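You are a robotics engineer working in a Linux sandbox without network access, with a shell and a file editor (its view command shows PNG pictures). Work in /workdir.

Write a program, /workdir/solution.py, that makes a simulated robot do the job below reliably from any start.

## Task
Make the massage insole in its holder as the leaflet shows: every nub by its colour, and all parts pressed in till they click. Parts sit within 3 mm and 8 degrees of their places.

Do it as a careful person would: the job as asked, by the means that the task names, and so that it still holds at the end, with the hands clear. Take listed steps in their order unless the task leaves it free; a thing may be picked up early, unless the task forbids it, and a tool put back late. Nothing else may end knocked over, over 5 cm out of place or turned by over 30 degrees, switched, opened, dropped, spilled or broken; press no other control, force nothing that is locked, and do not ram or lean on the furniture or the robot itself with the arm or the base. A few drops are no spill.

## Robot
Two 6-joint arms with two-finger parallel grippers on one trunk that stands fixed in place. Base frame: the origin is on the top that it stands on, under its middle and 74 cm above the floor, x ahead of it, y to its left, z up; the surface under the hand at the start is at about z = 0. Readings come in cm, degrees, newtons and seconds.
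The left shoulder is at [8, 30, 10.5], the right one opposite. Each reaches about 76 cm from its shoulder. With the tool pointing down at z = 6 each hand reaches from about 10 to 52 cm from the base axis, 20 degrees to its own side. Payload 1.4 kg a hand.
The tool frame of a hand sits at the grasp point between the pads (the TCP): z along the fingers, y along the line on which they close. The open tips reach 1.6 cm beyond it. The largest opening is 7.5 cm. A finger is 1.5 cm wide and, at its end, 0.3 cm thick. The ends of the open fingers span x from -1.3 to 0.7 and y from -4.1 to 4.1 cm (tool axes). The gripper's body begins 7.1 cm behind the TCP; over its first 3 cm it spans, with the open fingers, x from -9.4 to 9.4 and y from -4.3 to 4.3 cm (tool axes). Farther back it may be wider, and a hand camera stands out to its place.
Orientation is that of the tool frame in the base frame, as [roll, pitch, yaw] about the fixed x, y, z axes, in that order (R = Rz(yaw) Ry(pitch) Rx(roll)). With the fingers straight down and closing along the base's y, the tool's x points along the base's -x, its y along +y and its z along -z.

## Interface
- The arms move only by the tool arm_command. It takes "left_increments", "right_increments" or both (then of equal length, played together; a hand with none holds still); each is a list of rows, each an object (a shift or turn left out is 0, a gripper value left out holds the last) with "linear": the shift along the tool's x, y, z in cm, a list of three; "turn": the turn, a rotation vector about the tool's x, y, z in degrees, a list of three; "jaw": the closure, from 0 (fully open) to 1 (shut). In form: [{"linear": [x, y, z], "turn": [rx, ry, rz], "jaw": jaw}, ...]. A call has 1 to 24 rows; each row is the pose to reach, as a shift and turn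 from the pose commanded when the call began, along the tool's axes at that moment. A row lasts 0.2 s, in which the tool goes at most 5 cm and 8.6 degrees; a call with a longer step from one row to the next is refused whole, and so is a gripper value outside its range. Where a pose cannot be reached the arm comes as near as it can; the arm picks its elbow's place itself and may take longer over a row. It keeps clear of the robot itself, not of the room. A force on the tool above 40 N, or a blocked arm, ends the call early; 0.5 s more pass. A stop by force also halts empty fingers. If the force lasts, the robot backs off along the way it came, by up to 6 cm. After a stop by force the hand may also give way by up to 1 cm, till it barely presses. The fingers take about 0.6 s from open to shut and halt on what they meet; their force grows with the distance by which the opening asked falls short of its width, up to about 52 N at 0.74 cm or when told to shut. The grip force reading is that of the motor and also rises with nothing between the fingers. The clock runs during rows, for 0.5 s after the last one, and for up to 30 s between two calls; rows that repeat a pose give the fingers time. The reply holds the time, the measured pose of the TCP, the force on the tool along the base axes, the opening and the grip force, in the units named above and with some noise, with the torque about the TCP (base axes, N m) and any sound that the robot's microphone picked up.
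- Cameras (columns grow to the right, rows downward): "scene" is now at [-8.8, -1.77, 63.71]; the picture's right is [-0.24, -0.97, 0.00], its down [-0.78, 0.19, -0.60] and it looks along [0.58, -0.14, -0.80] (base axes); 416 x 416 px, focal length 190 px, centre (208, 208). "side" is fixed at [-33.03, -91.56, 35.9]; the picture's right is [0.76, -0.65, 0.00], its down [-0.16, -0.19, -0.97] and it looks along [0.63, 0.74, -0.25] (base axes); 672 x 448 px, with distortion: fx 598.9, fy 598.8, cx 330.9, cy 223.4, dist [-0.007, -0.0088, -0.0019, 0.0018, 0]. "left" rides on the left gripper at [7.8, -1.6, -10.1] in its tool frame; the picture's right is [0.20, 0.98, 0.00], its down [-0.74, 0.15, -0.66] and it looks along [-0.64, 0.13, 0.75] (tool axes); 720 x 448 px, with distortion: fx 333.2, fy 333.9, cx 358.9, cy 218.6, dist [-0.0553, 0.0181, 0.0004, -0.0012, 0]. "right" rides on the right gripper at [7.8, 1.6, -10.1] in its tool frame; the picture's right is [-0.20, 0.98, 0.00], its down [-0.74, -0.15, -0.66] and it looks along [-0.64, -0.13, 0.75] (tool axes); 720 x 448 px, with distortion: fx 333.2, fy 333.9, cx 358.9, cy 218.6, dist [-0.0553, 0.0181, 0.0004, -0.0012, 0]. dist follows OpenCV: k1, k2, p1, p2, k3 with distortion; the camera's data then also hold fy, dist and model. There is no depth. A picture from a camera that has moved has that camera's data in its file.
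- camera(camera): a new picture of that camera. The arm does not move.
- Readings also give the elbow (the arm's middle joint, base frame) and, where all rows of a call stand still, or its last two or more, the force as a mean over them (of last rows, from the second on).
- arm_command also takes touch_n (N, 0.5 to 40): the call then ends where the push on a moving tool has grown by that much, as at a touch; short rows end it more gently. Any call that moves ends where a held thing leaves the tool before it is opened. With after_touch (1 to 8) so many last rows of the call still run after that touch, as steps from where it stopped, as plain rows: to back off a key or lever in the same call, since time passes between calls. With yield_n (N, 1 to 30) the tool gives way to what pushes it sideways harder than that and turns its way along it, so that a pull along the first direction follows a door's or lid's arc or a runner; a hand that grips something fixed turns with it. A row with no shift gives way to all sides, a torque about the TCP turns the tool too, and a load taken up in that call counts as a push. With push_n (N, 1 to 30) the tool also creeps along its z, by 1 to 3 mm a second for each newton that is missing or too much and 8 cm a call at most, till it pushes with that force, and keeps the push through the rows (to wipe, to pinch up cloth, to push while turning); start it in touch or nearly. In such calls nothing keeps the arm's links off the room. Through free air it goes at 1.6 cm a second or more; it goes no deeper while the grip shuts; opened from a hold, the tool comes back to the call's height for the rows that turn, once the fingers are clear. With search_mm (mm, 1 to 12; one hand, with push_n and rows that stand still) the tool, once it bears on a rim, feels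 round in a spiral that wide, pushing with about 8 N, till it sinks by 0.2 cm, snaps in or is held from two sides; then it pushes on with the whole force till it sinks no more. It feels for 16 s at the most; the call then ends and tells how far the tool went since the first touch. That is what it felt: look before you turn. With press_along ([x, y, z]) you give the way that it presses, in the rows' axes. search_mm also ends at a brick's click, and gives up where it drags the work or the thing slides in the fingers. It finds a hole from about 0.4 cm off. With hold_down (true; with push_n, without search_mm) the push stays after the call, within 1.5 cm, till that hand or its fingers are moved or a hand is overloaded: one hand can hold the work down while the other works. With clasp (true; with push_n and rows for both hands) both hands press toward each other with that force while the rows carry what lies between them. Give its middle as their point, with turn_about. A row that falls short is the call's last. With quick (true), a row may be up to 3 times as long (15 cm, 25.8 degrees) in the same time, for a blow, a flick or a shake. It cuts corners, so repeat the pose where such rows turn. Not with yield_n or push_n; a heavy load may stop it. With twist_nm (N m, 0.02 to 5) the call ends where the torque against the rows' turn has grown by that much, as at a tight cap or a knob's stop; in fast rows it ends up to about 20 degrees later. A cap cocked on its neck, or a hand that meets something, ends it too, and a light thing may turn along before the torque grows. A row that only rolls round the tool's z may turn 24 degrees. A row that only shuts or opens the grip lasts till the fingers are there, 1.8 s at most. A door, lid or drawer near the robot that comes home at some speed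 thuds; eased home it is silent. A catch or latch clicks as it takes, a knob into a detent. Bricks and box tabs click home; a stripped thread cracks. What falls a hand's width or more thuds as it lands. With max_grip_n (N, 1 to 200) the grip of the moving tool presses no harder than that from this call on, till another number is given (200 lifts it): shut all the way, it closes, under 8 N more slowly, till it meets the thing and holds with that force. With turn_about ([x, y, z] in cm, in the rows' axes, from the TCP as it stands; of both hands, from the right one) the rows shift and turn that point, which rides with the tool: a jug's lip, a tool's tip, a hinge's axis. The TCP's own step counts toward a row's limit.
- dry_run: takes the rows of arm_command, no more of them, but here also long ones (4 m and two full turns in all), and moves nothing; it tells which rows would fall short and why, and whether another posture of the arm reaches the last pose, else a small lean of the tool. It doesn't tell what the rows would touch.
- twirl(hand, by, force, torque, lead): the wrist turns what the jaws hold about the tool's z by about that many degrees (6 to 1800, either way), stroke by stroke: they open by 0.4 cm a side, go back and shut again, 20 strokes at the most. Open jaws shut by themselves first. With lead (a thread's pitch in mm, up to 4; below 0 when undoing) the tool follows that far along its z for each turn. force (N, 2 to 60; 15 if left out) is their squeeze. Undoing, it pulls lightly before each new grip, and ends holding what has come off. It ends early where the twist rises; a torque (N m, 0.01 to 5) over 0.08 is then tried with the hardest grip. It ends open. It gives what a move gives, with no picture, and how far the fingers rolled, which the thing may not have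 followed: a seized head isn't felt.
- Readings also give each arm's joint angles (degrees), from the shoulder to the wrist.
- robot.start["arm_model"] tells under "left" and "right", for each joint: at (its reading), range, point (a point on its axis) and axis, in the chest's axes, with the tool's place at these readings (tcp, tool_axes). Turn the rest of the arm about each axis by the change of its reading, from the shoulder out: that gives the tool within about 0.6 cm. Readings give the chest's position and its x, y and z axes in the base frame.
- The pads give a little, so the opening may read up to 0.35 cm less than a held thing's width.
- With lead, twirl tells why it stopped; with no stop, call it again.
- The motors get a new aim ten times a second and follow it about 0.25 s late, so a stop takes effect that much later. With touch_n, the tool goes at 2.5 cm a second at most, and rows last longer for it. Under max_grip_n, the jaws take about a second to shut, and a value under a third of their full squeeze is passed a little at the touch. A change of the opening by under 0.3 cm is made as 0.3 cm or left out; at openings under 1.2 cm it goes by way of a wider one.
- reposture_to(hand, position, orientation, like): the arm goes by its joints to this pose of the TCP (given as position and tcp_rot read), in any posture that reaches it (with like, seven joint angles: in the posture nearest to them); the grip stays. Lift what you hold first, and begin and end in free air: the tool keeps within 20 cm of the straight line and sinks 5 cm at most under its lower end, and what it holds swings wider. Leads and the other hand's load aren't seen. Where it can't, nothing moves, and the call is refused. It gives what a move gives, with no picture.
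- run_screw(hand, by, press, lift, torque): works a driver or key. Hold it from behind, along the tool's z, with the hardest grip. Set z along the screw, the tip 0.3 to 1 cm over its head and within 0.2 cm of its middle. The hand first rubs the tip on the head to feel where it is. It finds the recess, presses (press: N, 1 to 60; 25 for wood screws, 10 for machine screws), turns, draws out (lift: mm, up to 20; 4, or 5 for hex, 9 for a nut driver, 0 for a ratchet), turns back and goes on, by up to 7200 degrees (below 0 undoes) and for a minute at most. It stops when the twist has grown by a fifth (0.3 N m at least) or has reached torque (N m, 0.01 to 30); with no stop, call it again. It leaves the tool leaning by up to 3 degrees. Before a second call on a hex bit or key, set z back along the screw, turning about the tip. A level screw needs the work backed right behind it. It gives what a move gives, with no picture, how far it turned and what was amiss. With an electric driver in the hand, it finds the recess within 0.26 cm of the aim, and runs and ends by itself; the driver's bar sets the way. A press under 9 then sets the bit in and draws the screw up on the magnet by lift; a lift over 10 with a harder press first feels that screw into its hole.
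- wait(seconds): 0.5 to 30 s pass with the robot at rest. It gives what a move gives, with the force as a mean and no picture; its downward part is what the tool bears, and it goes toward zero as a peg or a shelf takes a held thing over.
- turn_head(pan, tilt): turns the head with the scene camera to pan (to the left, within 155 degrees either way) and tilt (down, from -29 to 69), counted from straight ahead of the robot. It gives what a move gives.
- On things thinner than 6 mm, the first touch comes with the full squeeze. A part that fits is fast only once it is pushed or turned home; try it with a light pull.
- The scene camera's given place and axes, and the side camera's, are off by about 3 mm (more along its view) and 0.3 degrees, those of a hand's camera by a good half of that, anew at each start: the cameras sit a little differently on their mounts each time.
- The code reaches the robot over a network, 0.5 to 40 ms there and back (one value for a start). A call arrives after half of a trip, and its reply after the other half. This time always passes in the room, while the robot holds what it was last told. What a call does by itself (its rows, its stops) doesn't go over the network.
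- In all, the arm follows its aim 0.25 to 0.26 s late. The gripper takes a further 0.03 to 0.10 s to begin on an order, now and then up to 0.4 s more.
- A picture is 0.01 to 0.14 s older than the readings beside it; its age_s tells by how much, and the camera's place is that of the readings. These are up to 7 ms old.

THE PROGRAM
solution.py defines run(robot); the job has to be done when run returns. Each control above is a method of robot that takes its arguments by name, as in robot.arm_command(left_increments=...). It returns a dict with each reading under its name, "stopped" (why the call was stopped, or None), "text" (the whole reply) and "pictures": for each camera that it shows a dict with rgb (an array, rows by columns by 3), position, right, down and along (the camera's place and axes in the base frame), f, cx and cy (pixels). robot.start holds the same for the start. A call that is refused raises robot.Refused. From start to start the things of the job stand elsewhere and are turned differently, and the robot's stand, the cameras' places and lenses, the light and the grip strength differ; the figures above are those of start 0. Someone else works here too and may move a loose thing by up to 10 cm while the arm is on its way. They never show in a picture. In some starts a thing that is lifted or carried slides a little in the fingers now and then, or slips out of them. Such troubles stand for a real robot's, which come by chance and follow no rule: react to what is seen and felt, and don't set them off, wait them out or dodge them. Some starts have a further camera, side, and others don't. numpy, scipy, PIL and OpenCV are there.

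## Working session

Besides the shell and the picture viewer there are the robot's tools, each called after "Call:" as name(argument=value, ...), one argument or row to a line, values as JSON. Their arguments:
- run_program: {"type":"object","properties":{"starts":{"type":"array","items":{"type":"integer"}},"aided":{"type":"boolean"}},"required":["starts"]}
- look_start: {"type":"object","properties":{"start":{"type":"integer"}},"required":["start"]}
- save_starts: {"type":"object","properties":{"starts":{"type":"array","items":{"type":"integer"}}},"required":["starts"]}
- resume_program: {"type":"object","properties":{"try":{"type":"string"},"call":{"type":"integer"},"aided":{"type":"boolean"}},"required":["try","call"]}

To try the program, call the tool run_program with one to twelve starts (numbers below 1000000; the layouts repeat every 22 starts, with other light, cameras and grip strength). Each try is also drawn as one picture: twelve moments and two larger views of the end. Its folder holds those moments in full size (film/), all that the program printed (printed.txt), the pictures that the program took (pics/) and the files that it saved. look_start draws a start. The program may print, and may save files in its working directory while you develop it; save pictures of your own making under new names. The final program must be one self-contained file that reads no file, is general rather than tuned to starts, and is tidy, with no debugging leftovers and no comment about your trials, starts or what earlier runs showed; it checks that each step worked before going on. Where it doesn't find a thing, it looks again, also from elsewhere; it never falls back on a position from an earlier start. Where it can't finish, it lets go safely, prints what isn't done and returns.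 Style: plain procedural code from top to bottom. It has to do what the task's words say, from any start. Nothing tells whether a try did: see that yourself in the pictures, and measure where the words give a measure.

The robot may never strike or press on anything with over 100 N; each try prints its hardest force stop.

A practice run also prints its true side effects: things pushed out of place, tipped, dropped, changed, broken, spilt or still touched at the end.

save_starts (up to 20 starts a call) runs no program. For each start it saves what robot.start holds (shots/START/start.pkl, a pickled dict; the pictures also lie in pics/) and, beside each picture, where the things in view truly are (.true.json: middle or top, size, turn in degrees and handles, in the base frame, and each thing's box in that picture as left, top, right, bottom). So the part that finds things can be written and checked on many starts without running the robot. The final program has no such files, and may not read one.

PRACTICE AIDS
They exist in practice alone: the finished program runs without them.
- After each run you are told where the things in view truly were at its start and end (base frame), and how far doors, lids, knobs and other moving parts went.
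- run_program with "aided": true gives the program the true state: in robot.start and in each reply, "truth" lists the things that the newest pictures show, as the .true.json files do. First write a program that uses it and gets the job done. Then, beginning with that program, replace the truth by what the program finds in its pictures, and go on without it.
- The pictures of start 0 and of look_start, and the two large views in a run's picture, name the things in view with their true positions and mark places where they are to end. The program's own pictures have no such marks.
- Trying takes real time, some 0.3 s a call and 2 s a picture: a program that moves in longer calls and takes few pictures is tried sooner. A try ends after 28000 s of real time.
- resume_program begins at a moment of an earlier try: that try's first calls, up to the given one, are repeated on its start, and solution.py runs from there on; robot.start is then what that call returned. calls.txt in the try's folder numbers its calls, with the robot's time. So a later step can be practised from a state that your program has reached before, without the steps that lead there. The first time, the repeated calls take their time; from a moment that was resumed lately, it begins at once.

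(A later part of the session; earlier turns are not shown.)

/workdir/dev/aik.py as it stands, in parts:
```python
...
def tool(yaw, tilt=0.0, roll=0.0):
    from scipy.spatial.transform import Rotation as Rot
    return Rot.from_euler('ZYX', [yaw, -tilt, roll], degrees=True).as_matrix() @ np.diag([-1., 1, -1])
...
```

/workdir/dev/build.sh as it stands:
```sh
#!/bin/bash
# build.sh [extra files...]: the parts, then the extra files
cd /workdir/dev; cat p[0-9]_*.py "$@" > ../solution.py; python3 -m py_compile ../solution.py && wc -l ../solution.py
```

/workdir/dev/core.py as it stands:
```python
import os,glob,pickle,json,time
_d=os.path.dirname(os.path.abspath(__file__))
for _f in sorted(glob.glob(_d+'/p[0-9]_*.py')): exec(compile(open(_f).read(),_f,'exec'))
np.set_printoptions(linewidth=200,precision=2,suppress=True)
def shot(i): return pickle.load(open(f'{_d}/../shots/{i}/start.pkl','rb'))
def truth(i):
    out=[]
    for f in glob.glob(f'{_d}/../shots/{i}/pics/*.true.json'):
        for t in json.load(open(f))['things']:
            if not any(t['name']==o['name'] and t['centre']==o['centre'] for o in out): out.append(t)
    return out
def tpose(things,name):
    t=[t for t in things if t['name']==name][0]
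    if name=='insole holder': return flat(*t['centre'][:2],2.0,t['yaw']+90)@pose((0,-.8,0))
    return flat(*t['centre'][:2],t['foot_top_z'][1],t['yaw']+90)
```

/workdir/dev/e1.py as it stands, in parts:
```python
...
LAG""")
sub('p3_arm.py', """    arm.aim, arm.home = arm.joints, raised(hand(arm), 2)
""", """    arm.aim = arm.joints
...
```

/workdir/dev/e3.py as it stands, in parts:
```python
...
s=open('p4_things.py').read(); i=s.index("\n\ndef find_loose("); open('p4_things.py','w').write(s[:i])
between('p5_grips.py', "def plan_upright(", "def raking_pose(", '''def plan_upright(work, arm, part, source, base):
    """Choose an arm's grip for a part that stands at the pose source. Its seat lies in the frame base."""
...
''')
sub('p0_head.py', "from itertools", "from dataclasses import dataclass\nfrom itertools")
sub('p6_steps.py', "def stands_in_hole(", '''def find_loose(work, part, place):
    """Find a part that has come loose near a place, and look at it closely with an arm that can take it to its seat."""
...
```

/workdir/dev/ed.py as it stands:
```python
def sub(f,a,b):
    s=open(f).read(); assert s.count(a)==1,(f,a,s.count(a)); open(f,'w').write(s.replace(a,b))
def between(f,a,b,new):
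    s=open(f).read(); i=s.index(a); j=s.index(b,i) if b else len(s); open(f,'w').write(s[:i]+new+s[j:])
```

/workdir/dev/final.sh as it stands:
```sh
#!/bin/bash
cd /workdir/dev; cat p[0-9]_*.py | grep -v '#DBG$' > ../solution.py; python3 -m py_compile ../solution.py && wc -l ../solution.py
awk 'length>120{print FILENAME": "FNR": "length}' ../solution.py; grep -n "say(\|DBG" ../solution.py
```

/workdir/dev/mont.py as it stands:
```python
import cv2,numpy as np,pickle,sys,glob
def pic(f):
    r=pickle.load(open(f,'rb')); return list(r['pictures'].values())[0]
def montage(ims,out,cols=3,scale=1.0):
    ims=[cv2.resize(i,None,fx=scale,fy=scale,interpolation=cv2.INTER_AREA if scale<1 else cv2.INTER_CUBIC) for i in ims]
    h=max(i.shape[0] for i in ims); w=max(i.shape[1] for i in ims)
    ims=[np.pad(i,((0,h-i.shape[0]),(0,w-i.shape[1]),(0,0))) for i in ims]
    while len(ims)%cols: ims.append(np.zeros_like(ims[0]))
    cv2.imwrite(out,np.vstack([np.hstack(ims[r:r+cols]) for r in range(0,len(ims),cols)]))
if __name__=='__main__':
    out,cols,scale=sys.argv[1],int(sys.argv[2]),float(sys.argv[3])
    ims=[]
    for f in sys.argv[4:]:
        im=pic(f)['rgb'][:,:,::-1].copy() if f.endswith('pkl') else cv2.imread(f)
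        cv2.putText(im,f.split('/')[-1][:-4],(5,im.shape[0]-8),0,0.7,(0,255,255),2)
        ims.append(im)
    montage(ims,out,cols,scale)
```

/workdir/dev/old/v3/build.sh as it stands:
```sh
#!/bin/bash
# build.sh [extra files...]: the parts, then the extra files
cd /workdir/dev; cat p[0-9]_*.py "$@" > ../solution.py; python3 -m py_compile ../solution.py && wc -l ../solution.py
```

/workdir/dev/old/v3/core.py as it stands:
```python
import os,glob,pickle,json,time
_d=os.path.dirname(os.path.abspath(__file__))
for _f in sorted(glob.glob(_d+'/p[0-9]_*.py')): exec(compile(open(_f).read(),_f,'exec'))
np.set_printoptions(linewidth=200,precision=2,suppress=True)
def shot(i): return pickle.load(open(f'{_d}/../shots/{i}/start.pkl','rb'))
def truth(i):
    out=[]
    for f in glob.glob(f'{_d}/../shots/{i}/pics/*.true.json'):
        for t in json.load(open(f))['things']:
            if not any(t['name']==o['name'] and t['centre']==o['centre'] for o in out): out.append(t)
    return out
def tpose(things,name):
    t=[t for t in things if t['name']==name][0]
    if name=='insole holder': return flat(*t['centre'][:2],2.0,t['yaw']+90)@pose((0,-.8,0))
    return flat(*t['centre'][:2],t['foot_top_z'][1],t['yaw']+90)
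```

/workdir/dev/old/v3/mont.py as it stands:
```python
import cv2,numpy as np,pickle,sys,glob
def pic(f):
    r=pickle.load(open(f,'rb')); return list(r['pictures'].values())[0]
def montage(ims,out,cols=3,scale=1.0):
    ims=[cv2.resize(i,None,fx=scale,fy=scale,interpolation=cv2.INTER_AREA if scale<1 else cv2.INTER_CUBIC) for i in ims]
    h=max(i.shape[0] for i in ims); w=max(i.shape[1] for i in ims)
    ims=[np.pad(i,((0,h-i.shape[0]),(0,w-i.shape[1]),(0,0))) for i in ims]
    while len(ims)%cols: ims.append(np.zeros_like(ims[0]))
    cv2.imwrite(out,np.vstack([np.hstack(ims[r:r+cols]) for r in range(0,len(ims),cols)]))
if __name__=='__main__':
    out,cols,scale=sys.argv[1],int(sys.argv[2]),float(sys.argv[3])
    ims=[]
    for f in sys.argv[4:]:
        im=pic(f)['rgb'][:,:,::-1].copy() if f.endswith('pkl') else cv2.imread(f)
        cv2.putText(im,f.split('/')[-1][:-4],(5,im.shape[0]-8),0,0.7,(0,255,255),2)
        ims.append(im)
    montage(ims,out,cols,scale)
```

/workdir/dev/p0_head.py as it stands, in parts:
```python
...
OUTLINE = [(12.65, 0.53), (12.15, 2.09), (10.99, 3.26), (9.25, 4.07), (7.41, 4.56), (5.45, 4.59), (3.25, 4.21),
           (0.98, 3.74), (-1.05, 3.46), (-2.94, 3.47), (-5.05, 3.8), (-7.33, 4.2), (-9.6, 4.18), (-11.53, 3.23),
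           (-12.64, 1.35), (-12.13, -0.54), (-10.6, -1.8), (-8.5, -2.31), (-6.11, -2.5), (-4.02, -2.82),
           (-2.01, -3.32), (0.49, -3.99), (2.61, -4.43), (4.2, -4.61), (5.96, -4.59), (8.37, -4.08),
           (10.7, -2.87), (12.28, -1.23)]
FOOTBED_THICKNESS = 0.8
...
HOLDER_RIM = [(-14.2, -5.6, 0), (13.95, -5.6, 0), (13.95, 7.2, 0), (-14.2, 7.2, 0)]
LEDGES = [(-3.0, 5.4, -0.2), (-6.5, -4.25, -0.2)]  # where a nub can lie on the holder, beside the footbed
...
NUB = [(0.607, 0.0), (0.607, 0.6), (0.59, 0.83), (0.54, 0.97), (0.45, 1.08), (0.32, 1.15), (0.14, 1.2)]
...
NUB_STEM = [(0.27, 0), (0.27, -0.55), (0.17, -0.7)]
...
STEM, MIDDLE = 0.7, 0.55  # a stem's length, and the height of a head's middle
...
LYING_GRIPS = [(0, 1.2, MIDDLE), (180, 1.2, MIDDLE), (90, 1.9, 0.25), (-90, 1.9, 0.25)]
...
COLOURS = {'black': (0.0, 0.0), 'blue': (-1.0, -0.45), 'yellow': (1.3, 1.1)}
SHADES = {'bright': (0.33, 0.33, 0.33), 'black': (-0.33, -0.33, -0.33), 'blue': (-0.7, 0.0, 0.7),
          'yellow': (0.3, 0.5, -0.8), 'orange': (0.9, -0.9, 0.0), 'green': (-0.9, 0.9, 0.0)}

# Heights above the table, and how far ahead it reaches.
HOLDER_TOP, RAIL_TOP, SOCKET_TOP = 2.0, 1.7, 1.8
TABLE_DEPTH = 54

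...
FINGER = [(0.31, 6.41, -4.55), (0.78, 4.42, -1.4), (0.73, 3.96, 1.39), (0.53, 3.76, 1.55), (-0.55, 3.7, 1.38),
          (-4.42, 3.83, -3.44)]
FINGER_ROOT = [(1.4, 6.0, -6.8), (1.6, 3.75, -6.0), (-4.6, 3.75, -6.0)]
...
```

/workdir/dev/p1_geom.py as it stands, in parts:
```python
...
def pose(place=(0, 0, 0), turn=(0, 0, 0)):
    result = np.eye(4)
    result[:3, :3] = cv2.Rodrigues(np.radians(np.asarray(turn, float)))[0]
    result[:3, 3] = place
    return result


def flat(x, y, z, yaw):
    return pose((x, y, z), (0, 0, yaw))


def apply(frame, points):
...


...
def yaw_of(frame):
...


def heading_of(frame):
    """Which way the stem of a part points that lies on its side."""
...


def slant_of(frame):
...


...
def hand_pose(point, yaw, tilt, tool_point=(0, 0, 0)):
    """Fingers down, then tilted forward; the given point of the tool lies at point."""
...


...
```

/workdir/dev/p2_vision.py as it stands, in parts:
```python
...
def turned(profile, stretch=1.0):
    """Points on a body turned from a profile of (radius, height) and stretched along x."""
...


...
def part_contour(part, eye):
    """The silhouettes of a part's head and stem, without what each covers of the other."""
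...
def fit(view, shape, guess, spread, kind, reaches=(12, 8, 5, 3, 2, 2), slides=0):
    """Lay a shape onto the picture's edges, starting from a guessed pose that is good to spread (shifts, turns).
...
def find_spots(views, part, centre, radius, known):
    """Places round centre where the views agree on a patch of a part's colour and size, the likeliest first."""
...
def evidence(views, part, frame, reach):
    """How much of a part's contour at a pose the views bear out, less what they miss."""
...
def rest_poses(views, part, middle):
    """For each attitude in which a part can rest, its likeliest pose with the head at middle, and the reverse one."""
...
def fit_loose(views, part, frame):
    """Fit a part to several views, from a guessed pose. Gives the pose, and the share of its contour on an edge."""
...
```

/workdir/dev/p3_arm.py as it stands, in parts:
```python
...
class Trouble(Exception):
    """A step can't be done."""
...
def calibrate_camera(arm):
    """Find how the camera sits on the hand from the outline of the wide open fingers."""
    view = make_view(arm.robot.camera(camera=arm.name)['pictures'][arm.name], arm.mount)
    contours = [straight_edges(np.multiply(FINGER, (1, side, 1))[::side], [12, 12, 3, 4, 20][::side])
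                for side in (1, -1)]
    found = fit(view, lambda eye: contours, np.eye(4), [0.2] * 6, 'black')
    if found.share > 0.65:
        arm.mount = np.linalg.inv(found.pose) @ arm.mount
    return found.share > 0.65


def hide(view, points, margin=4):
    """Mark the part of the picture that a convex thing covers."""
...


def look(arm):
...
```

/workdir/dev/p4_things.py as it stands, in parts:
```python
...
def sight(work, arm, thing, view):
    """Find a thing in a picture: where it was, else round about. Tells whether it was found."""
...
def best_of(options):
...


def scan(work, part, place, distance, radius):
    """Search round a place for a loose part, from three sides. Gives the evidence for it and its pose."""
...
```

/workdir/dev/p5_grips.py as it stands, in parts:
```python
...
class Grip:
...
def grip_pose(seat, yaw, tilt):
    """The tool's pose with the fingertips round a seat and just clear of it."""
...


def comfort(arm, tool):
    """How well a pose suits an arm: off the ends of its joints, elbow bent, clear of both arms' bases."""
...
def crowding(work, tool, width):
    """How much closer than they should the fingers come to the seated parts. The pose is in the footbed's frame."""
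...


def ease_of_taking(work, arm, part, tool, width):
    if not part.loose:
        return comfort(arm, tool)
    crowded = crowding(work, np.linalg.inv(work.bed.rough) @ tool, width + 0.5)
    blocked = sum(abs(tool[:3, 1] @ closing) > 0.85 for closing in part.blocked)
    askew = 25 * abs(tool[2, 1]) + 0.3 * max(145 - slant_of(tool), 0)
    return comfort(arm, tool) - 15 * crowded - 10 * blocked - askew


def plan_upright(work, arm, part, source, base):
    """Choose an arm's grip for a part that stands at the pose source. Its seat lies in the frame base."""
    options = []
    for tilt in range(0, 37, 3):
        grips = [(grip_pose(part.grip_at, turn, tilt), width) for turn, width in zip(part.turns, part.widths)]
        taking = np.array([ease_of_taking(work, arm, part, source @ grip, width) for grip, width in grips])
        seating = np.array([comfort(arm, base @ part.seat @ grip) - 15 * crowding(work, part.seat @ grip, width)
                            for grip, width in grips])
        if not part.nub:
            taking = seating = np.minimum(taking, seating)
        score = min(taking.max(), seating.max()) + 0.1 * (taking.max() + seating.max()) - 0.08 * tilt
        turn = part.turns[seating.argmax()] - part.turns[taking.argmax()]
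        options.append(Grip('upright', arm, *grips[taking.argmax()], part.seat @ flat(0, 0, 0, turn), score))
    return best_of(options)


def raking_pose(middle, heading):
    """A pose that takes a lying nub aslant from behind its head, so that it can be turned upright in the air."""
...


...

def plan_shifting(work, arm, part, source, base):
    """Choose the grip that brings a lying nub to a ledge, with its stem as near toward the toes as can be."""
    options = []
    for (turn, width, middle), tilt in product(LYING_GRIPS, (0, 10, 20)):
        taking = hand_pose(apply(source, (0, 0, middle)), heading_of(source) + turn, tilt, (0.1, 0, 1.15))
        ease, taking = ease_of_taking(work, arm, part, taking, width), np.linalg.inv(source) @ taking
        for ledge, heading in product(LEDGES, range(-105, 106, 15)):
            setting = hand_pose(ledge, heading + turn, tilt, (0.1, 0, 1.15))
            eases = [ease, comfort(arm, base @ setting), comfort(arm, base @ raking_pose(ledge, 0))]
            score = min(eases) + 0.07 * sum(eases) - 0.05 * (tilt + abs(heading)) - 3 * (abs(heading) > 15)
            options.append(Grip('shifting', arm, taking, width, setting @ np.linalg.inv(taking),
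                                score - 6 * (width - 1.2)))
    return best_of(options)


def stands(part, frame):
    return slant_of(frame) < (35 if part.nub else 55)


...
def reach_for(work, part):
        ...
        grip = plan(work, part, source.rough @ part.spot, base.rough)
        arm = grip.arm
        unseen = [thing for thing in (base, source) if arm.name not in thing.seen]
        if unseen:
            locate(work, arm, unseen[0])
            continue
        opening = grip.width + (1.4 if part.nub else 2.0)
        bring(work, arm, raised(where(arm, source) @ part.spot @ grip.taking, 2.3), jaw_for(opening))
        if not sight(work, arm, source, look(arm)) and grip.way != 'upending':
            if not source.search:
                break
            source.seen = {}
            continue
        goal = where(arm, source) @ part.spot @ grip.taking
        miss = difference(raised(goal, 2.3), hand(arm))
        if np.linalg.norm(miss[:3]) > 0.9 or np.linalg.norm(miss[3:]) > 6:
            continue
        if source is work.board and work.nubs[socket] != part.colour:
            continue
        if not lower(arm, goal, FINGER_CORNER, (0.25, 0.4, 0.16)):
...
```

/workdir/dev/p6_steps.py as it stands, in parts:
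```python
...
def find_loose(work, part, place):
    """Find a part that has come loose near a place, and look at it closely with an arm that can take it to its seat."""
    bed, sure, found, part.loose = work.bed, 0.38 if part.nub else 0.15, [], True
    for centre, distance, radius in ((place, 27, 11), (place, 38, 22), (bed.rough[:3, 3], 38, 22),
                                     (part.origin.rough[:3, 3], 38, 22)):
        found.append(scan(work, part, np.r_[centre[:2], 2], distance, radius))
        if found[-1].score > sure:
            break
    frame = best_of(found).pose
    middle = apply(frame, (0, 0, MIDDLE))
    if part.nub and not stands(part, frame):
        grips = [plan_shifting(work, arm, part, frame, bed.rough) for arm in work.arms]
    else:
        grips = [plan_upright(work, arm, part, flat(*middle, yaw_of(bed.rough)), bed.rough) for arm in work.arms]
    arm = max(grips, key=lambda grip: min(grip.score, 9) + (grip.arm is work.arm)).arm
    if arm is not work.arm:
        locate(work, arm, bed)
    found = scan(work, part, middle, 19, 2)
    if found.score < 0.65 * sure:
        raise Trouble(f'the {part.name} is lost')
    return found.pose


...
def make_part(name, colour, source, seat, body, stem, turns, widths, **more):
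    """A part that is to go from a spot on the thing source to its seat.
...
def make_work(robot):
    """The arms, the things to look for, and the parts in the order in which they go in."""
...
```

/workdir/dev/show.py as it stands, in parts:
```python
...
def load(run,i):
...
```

View /workdir/tmp/a.png

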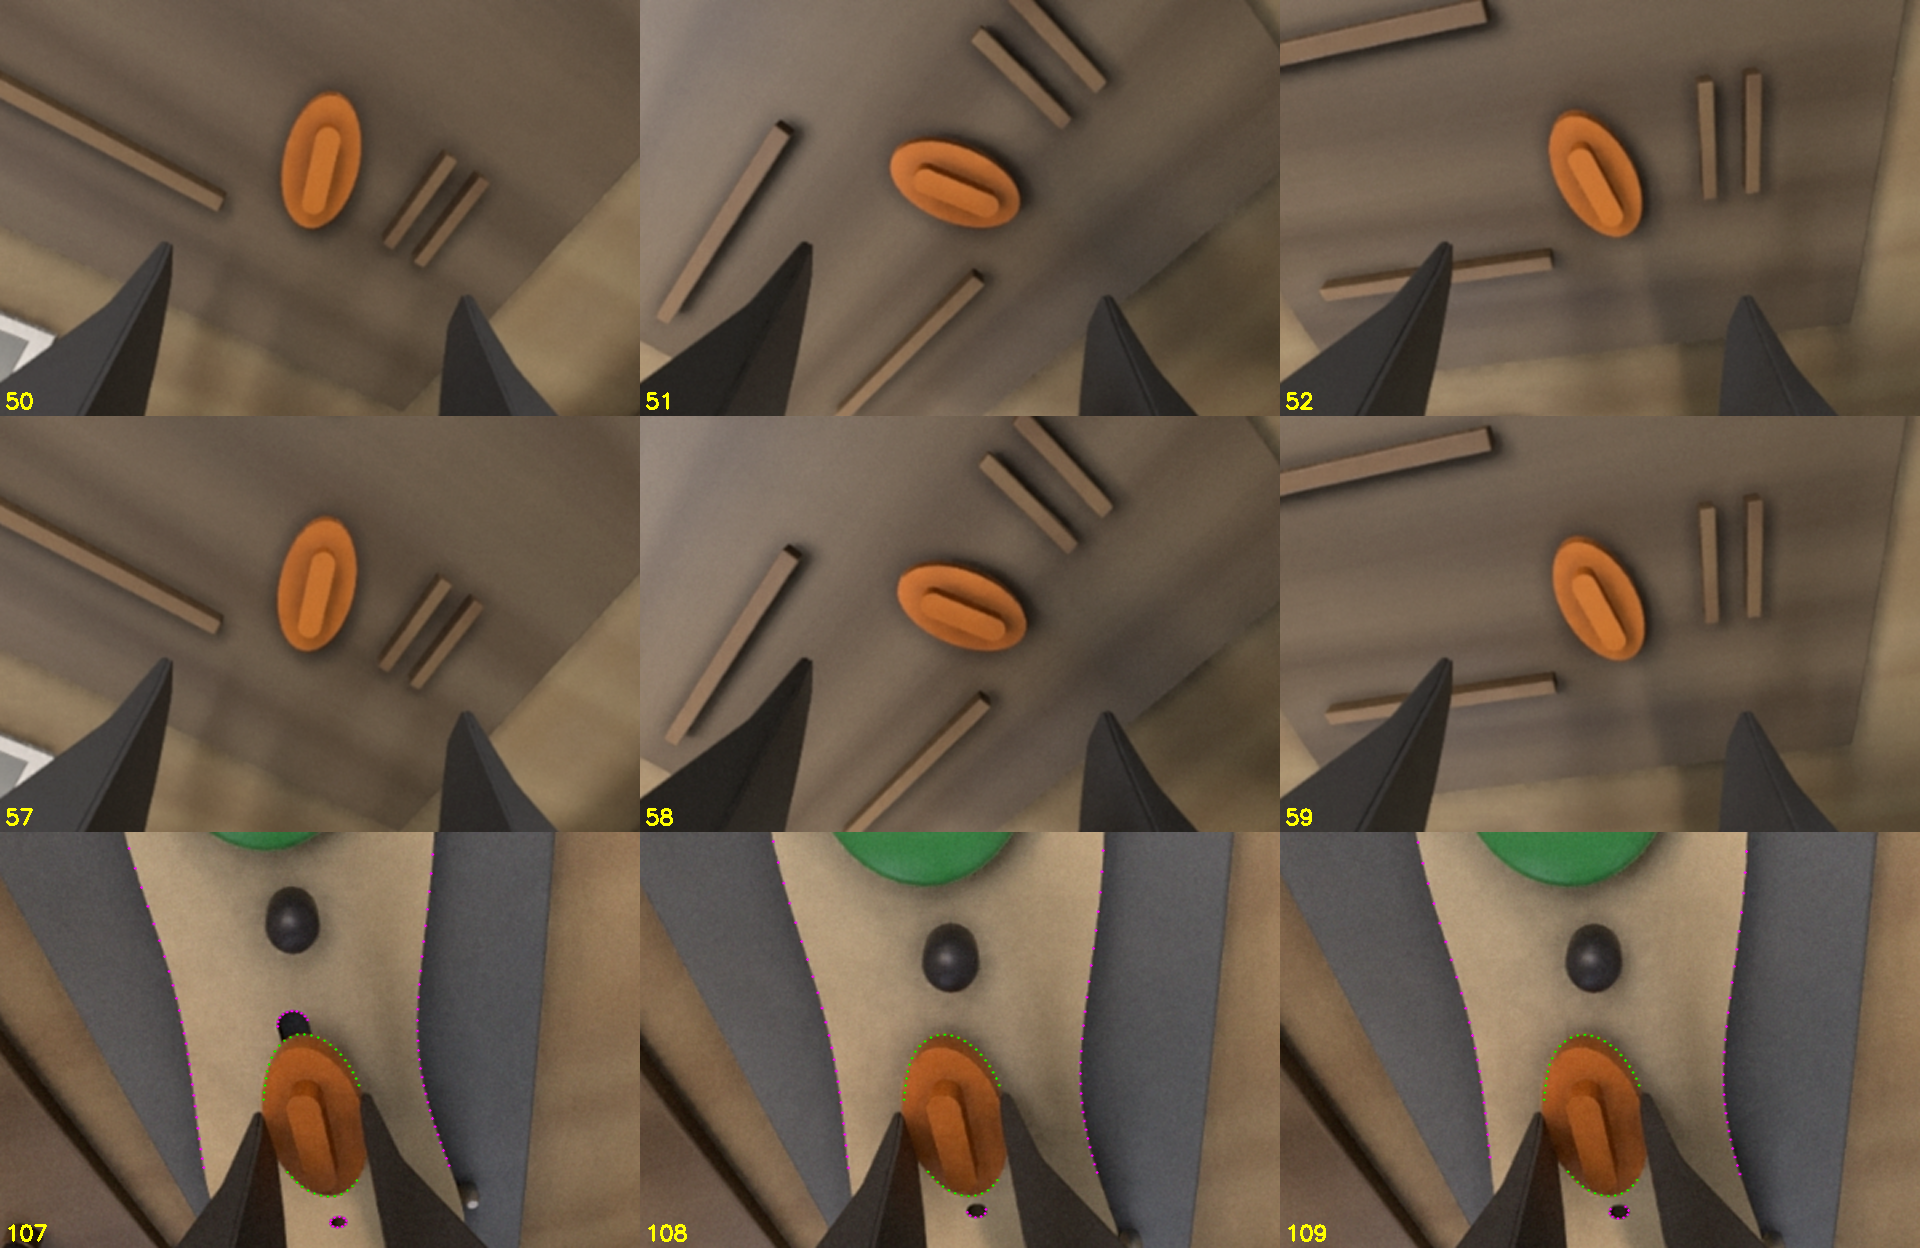

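```bash
cd /workdir/dev; cat > d11.py <<'EOF'
from show import *
import re, multiprocessing as mp
part=make_part('n','black',None,(0,0,0),turned(NUB),turned(NUB_STEM),[0],1,attitudes=[(0,0,0),(0,90,0)])
cases=[]
for run in sorted(glob.glob('/workdir/runs/02[2489]*')):
    looks=[]; n=0
    for l in open(run+'/log.txt'):
        if l.startswith('LOOK'): looks.append(int(l.split()[1]))
        m=re.match(r'scan (black \w+) \[([^\]]*)\] \[([^\]]*)\] slant (\S+) heading (\S+)',l)
        if m and n<4 : n+=1; cases.append((run,looks[-3:],m[1],max(map(float,m[2].split())),np.array(m[3].split(),float),float(m[4]),float(m[5])))
def one(c):
    run,idx,name,sc,mid,sl,hd=c
    views=[load(run,i) for i in idx]; s='%s %3d old %.2f s%3.0f h%4.0f'%(run[-11:],idx[0],sc,sl,hd)
    for shade in ((-.33,-.33,-.33),(-.8,-.3,.1),(-1.2,-.2,.4)):
        SHADES['black']=shade; out=[]
        for spot in find_spots(views,part,mid,1.5,np.zeros((1,3)))[:2]:
            for guess in rest_poses(views,part,spot):
                frame,share=fit_loose(views,part,guess)
                doubt=0.003*abs(slant_of(frame)-slant_of(guess))+0.1*(1-share)
                out.append((evidence(views,part,frame,10)-doubt,share,slant_of(frame),heading_of(frame)))
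        out.sort(key=lambda o:-o[0]); s+=' | %.2f %.2f s%3.0f h%4.0f'%out[0]
    return s
cv2.setNumThreads(1)
with mp.Pool(2) as p:
    for s in p.map(one,cases): print(s)
EOF
time python3 d11.py
```

```text
/022_start0  16 old 0.57 s 87 h-117 | 0.55 0.92 s 87 h-117 | 0.58 0.92 s 88 h-117 | 0.60 0.93 s 88 h-117
/022_start0  19 old 0.44 s 14 h -75 | 0.48 0.81 s 90 h-118 | 0.50 0.80 s 90 h-118 | 0.52 0.80 s 90 h-118
/022_start0  27 old 0.62 s 90 h-141 | 0.62 0.99 s 90 h-141 | 0.63 0.99 s 90 h-141 | 0.63 0.99 s 90 h-141
/022_start0  30 old 0.69 s 89 h-141 | 0.69 1.00 s 89 h-141 | 0.70 1.00 s 89 h-141 | 0.70 1.00 s 89 h-141
/022_start3  12 old 0.58 s  4 h  77 | 0.57 1.00 s  4 h  75 | 0.59 1.00 s  4 h  75 | 0.58 1.00 s  5 h  72
/022_start3  15 old 0.58 s  3 h  77 | 0.58 1.00 s  2 h  91 | 0.58 1.00 s  2 h  88 | 0.58 1.00 s  2 h  87
/022_start3  46 old 0.58 s  5 h  61 | 0.57 1.00 s  5 h  61 | 0.58 1.00 s  5 h  62 | 0.59 1.00 s  5 h  60
/022_start3  49 old 0.59 s  2 h  89 | 0.59 1.00 s  2 h 135 | 0.59 1.00 s  1 h 130 | 0.59 1.00 s  2 h 136
/024_start8  42 old 0.25 s 81 h  59 | 0.22 0.65 s 79 h  57 | 0.10 0.64 s 81 h  54 | 0.05 0.48 s 96 h-114
/024_start8  45 old 0.57 s 92 h  14 | 0.57 0.95 s 92 h  14 | 0.61 0.97 s 91 h  14 | 0.62 0.97 s 92 h  15
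/024_start8  48 old 0.63 s 92 h  15 | 0.62 0.97 s 91 h  14 | 0.65 0.98 s 91 h  14 | 0.67 0.98 s 90 h  14
/024_start8  53 old 0.56 s 94 h  -3 | 0.57 0.98 s 93 h  -3 | 0.56 0.98 s 93 h  -3 | 0.55 0.97 s 93 h  -3
028_start14  15 old 0.50 s 89 h  98 | 0.50 0.94 s 90 h  99 | 0.60 0.96 s 90 h  98 | 0.64 0.97 s 90 h  98
028_start14  18 old 0.45 s 91 h  98 | 0.40 0.41 s 87 h  96 | 0.56 0.92 s 91 h  97 | 0.62 0.95 s 92 h  97
028_start14  23 old 0.35 s 91 h   8 | 0.35 0.85 s 91 h   8 | 0.34 0.87 s 91 h   7 | 0.33 0.88 s 90 h   8
028_start14  26 old 0.47 s 90 h   2 | 0.47 0.85 s 89 h   2 | 0.47 0.84 s 89 h   2 | 0.47 0.84 s 90 h   2
028_start16  15 old 0.50 s 91 h 141 | 0.50 0.90 s 92 h 142 | 0.54 0.91 s 92 h 142 | 0.56 0.91 s 91 h 142
028_start16  18 old 0.54 s 90 h 142 | 0.54 0.90 s 90 h 142 | 0.57 0.93 s 90 h 142 | 0.58 0.93 s 90 h 142
028_start16  23 old 0.36 s 93 h  -7 | 0.36 0.87 s 93 h  -8 | 0.34 0.86 s 91 h  -8 | 0.32 0.86 s 91 h  -8
028_start16  26 old 0.29 s 86 h 178 | 0.30 0.71 s 86 h 177 | 0.30 0.69 s 87 h 178 | 0.31 0.75 s 91 h 174
/028_start3  89 old 0.47 s 11 h  49 | 0.47 0.93 s 11 h  51 | 0.46 0.94 s 11 h  50 | 0.46 0.94 s 11 h  48
/028_start3  92 old 0.49 s  8 h  47 | 0.49 0.94 s  8 h  46 | 0.49 0.94 s  7 h  46 | 0.49 0.95 s  8 h  47
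/029_start0  12 old 0.59 s 91 h  82 | 0.59 0.85 s 91 h  82 | 0.61 0.86 s 91 h  81 | 0.63 0.88 s 91 h  81
/029_start0  15 old 0.51 s 95 h  81 | 0.51 0.84 s 95 h  80 | 0.55 0.84 s 95 h  80 | 0.58 0.84 s 95 h  81
/029_start0  20 old 0.48 s 94 h   2 | 0.48 0.95 s 93 h   2 | 0.47 0.95 s 93 h   2 | 0.45 0.96 s 93 h   2
/029_start0  23 old 0.49 s 93 h   3 | 0.49 0.98 s 93 h   3 | 0.47 0.97 s 94 h   3 | 0.44 0.97 s 94 h   3
/029_start5  13 old 0.47 s 89 h 120 | 0.47 0.96 s 89 h 120 | 0.58 0.95 s 89 h 120 | 0.62 0.95 s 89 h 120
/029_start5  16 old 0.55 s 91 h 121 | 0.55 0.98 s 91 h 121 | 0.62 0.99 s 90 h 121 | 0.65 0.98 s 90 h 121
real	1m27.645s
user	2m30.662s
sys	0m1.105s
```

```bash
cd /workdir/dev; cat > d12.py <<'EOF'
from show import *
import re
part=make_part('n','black',None,(0,0,0),turned(NUB),turned(NUB_STEM),[0],1,attitudes=[(0,0,0),(0,90,0)])
SH=((-.33,-.33,-.33),(-.8,-.3,.1),(-1.0,-.25,.25),(-1.2,-.2,.4))
for idx in ((76,77,78),(79,80,81)):
    views=[load('/workdir/runs/029_start0',i) for i in idx]
    for shade in SH:
        SHADES['black']=shade; out=[]
        for spot in find_spots(views,part,np.array([34.3,-30.4,1.5]),2,np.zeros((1,3)))[:3]:
            for guess in rest_poses(views,part,spot):
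                frame,share=fit_loose(views,part,guess)
                doubt=0.003*abs(slant_of(frame)-slant_of(guess))+0.1*(1-share)
                out.append((evidence(views,part,frame,10)-doubt,share,slant_of(frame),heading_of(frame),*apply(frame,(0,0,MIDDLE))))
        out.sort(key=lambda o:-o[0]); print(shade,np.array(out[0]))
res=[]
for run in sorted(glob.glob('/workdir/runs/025*')):
    for l in open(run+'/log.txt'):
        if l.startswith('plan'): tilt=float(re.search(r'tilt (\S+)',l)[1]); name=l.split()[1]
        if l.startswith('LOOK'): k=int(l.split()[1])
        if l.startswith('miss black'):
            held=np.array(re.search(r'held \[([^\]]*)\]',l)[1].split(),float)
            v=load(run,k); v.camera=np.linalg.inv(v.hand)@v.camera
            v.clear[:]=1
            finger=np.array(FINGER+FINGER_ROOT)-(0,(7.5-v.gap)/2,0)
            for side in (1,-1): hide(v,finger*(1,side,1))
            g=np.linalg.inv(grip_pose((0,0,0),0,tilt)); g[:3,3]=held+(0.04,0,0.04); row=[]
            for shade in SH:
                SHADES['black']=shade
                f=fit(v,lambda eye: part_contour(part,eye),g,[0.05,0.03,0.05,0.3,0.3,0.3],'black',(8,5,3,2,2))
                row.append(np.r_[f.share,f.count,f.pose[:3,3]-held])
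            res.append(row)
res=np.array(res); np.set_printoptions(precision=3); print(len(res)); print(res.mean(0)); print(res.std(0)); print((res[:,:,0]<0.6).sum(0)); print(np.abs(res[:,1:,2:]-res[:,:1,2:]).max(0))
EOF
time python3 d12.py
```

```text
(-0.33, -0.33, -0.33) [  0.44   0.87  91.06  72.32  34.3  -30.37   1.49]
(-0.8, -0.3, 0.1) [  0.48   0.88  91.52  72.16  34.28 -30.36   1.53]
(-1.0, -0.25, 0.25) [  0.54   0.88  89.29  71.49  34.33 -30.37   1.42]
(-1.2, -0.2, 0.4) [  0.55   0.94  93.13  72.09  34.21 -30.33   1.73]
(-0.33, -0.33, -0.33) [   0.1     0.54   91.41 -158.24   32.16  -32.5     1.65]
(-0.8, -0.3, 0.1) [  0.28   0.85  92.78  72.21  34.17 -30.41   1.22]
(-1.0, -0.25, 0.25) [  0.34   0.86  93.03  72.25  34.18 -30.41   1.2 ]
(-1.2, -0.2, 0.4) [  0.4    0.86  93.46  72.31  34.18 -30.41   1.19]
107
[[ 0.911 19.159 -0.009 -0.003  0.016]
 [ 0.91  19.093 -0.009 -0.003  0.016]
 [ 0.91  19.121 -0.009 -0.003  0.016]
 [ 0.909 19.065 -0.009 -0.003  0.016]]
[[0.137 3.767 0.008 0.006 0.013]
 [0.139 3.723 0.008 0.006 0.013]
 [0.137 3.703 0.008 0.006 0.013]
 [0.139 3.687 0.008 0.006 0.013]]
[3 3 3 4]
[[0.01  0.008 0.007]
 [0.01  0.011 0.009]
 [0.011 0.013 0.011]]
real	0m28.827s
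user	0m28.796s
sys	0m0.192s
```

```bash
cd /workdir/dev; cat > /tmp/e.py <<'EOF'
from ed import *
between('p0_head.py',"SHADES = {","\n\n# Heights","""SHADES = {'bright': (0.33, 0.33, 0.33), 'dark': (-0.33, -0.33, -0.33), 'black': (-1.1, -0.2, 0.3),
          'blue': (-0.7, 0.0, 0.7), 'yellow': (0.3, 0.5, -0.8), 'orange': (0.9, -0.9, 0.0), 'green': (-0.9, 0.9, 0.0)}""")
sub('p3_arm.py',"[0.2] * 6, 'black')","[0.2] * 6, 'dark')")
between('p5_grips.py','def ease_of_taking(','def plan_upright(','''def fouling(tool, width):
    """How deep the fingers would dip into the footbed or the holder. The pose is in the footbed's frame."""
    edge = [(0.75, 1.4), (-0.55, 1.4), (-1.3, 0.45), (-2.1, -0.55)]
    fingers = apply(tool, [(x, side * (width / 2 + 0.45), z) for x, z in edge for side in (1, -1)])
    blocks = (np.float32(OUTLINE), 0), (np.float32(HOLDER_RIM)[:, :2].copy(), -FOOTBED_THICKNESS)
    return max([0] + [min(cv2.pointPolygonTest(rim, (x, y), True) + 0.2, top - z)
                      for rim, top in blocks for x, y, z in fingers])


def hindrance(work, part, tool, width):
    """What speaks against taking a loose part at a pose: things in the way, failed tries, fingers askew."""
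    if not part.loose:
        return 0
    local = np.linalg.inv(work.bed.rough) @ tool
    blocked = sum(abs(tool[:3, 1] @ closing) > 0.85 for closing in part.blocked)
    askew = 25 * abs(tool[2, 1]) + 0.3 * max(145 - slant_of(tool), 0)
    return 15 * (crowding(work, local, width + 0.5) + fouling(local, width + 0.8)) + 8 * blocked + askew


''')
sub('p5_grips.py','''        taking = np.array([ease_of_taking(work, arm, part, source @ grip, width) for grip, width in grips])
''','''        taking = np.array([comfort(arm, source @ grip) - hindrance(work, part, source @ grip, width)
                           for grip, width in grips])
''')
between('p5_grips.py','def plan_shifting(','def stands(','''def plan_shifting(work, arm, part, source, base):
    """Choose the grip that brings a lying nub to a ledge, with its stem as near toward the toes as can be."""
    options = []
    for (turn, width, middle), tilt in product(LYING_GRIPS, (0, 10, 20)):
        taking = hand_pose(apply(source, (0, 0, middle)), heading_of(source) + turn, tilt, (0.1, 0, 1.15))
        cost = hindrance(work, part, taking, width) + 0.05 * tilt + 6 * (width - 1.2)
        for ledge, heading in product(LEDGES, range(-105, 106, 15)):
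            setting = hand_pose(ledge, heading + turn, tilt, (0.1, 0, 1.15))
            eases = [comfort(arm, tool) for tool in (taking, base @ setting, base @ raking_pose(ledge, 0))]
            score = min(eases) + 0.07 * sum(eases) - cost - 0.05 * abs(heading) - 3 * (abs(heading) > 15)
            local = np.linalg.inv(source) @ taking
            options.append(Grip('shifting', arm, local, width, setting @ np.linalg.inv(local), score))
    return best_of(options)


''')
sub('p5_grips.py','''        if not sight(work, arm, source, look(arm)) and grip.way != 'upending':
            if not source.search:
                break
''','''        if not (sight(work, arm, source, look(arm)) or part.loose):
''')
sub('p6_steps.py','''    found = scan(work, part, middle, 19, 2)
    if found.score < 0.65 * sure:
        raise Trouble(f'the {part.name} is lost')
    return found.pose
''','''    close = scan(work, part, middle, 19, 2)
    if close.score > 0.65 * sure:
        return close.pose
    if best_of(found).score > sure:
        return frame
    raise Trouble(f'the {part.name} is lost')
''')
EOF
PYTHONPATH=. python3 /tmp/e.py; ./final.sh; sed -n '/^def find_loose/,/^def stands_in_hole/p' p6_steps.py
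cat > d13.py <<'EOF'
from core import *
def say(*a): print(*a)
class R: start=shot(5)
work=make_work(R)
work.bed.rough=flat(32.2,10.9,2.8,5)
part=work.parts[1]; part.loose=True
for x,y,z,h in ((30.6,3.7,0.6,121),(30.6,4.3,0.6,5),(30.6,4.3,0.6,95),(30.6,4.3,0.6,-85),(30,18.6,.6,30),(25,-5,.6,30),(35,6,2.6,0)):
    f=flat(x,y,z,h)@pose((MIDDLE,0,0),(0,-90,0))
    for arm in work.arms:
        t=time.time(); g=plan_shifting(work,arm,part,f,work.bed.rough); tool=f@g.taking
        print((x,y,h),arm.name,'%.1f'%g.score,'w',g.width,'hand yaw %.0f'%(yaw_of(tool)-180),'foul %.2f'%fouling(np.linalg.inv(work.bed.rough)@tool,g.width+.8),'ledge',apply(g.seat,(0,0,MIDDLE)),'head %.0f'%heading_of(g.seat),'%.1fs'%(time.time()-t))
EOF
python3 d13.py
```

```text
1440 ../solution.py
def find_loose(work, part, place):
    """Find a part that has come loose near a place, and look at it closely with an arm that can take it to its seat."""
    bed, sure, found, part.loose = work.bed, 0.38 if part.nub else 0.15, [], True
    for centre, distance, radius in ((place, 27, 11), (place, 38, 22), (bed.rough[:3, 3], 38, 22),
                                     (part.origin.rough[:3, 3], 38, 22)):
        found.append(scan(work, part, np.r_[centre[:2], 2], distance, radius))
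        if found[-1].score > sure:
            break
    frame = best_of(found).pose
    middle = apply(frame, (0, 0, MIDDLE))
    if part.nub and not stands(part, frame):
        grips = [plan_shifting(work, arm, part, frame, bed.rough) for arm in work.arms]
    else:
        grips = [plan_upright(work, arm, part, flat(*middle, yaw_of(bed.rough)), bed.rough) for arm in work.arms]
    arm = max(grips, key=lambda grip: min(grip.score, 9) + (grip.arm is work.arm)).arm
    if arm is not work.arm:
        locate(work, arm, bed)
    close = scan(work, part, middle, 19, 2)
    if close.score > 0.65 * sure:
        return close.pose
    if best_of(found).score > sure:
        return frame
    raise Trouble(f'the {part.name} is lost')


def note_loose(work, part, frame):
    """Make a loose part's pose the place to take it from. A nub that lies ready on a ledge goes by the footbed."""
    local = np.linalg.inv(where(work.arm, work.bed)) @ frame
    middle = apply(local, (0, 0, MIDDLE))
    if np.linalg.norm(middle - LEDGES, axis=1).min() < 1.2 and slant_of(local) > 75 and abs(heading_of(local)) < 25:
        part.source = work.bed
        part.spot = flat(*middle[:2], LEDGES[0][2], heading_of(local)) @ pose((MIDDLE, 0, 0), (0, -90, 0))
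        return
    if stands(part, frame):
        frame = frame @ flat(0, 0, 0, -180 * round(yaw_of(local) / 180) if part.colour == 'orange' else -yaw_of(local))
        frame = levelled(frame) if slant_of(frame) < 9 else frame
    part.source = make_thing(part.name, frame[2, 3], lambda eye: part_contour(part, eye), part.colour, None, 8,
                             large=False, fallen=True, rough=frame)
    part.spot = np.eye(4)
    remember(work.arm, part.source, frame)


def stands_in_hole(work, part):
(30.6, 3.7, 121) left 12.3 w 1.2 hand yaw -59 foul 0.00 ledge [-6.5  -4.25 -0.2 ] head 15 0.5s
(30.6, 3.7, 121) right 12.2 w 1.2 hand yaw -59 foul 0.00 ledge [-6.5  -4.25 -0.2 ] head -15 0.5s
(30.6, 4.3, 5) left 9.2 w 1.9 hand yaw -85 foul 0.01 ledge [-3.3  5.4 -0.2] head 0 0.5s
(30.6, 4.3, 5) right 4.4 w 1.9 hand yaw -265 foul 0.26 ledge [-6.8  -4.25 -0.2 ] head -0 0.6s
(30.6, 4.3, 95) left 12.1 w 1.2 hand yaw -85 foul 0.01 ledge [-6.5  -4.25 -0.2 ] head 15 0.5s
(30.6, 4.3, 95) right 8.6 w 1.2 hand yaw -265 foul 0.26 ledge [-6.5  -4.25 -0.2 ] head 0 0.6s
(30.6, 4.3, -85) left 13.5 w 1.2 hand yaw -85 foul 0.01 ledge [-3.   5.4 -0.2] head 0 0.5s
(30.6, 4.3, -85) right 4.7 w 1.2 hand yaw -265 foul 0.47 ledge [-6.5  -4.25 -0.2 ] head -15 0.5s
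(30, 18.6, 30) left -1.9 w 1.9 hand yaw -60 foul 0.76 ledge [-3.3  5.4 -0.2] head -0 0.6s
(30, 18.6, 30) right -7.7 w 1.2 hand yaw -330 foul 1.07 ledge [-6.5  -4.25 -0.2 ] head -0 0.6s
(25, -5, 30) left 13.3 w 1.2 hand yaw -330 foul 0.00 ledge [-3.   5.4 -0.2] head -0 0.5s
(25, -5, 30) right 13.5 w 1.2 hand yaw -330 foul 0.00 ledge [-6.5  -4.25 -0.2 ] head -0 0.6s
(35, 6, 0) left 8.0 w 1.9 hand yaw -90 foul 0.02 ledge [-3.3  5.4 -0.2] head 0 0.6s
(35, 6, 0) right 6.1 w 1.9 hand yaw -270 foul 0.18 ledge [-6.8  -4.25 -0.2 ] head 0 0.5s
```

```bash
cd /workdir/dev; mkdir -p old/v7; cp p*.py old/v7; ./build.sh tail.py ex13.py
```

```text
1544 ../solution.py
```

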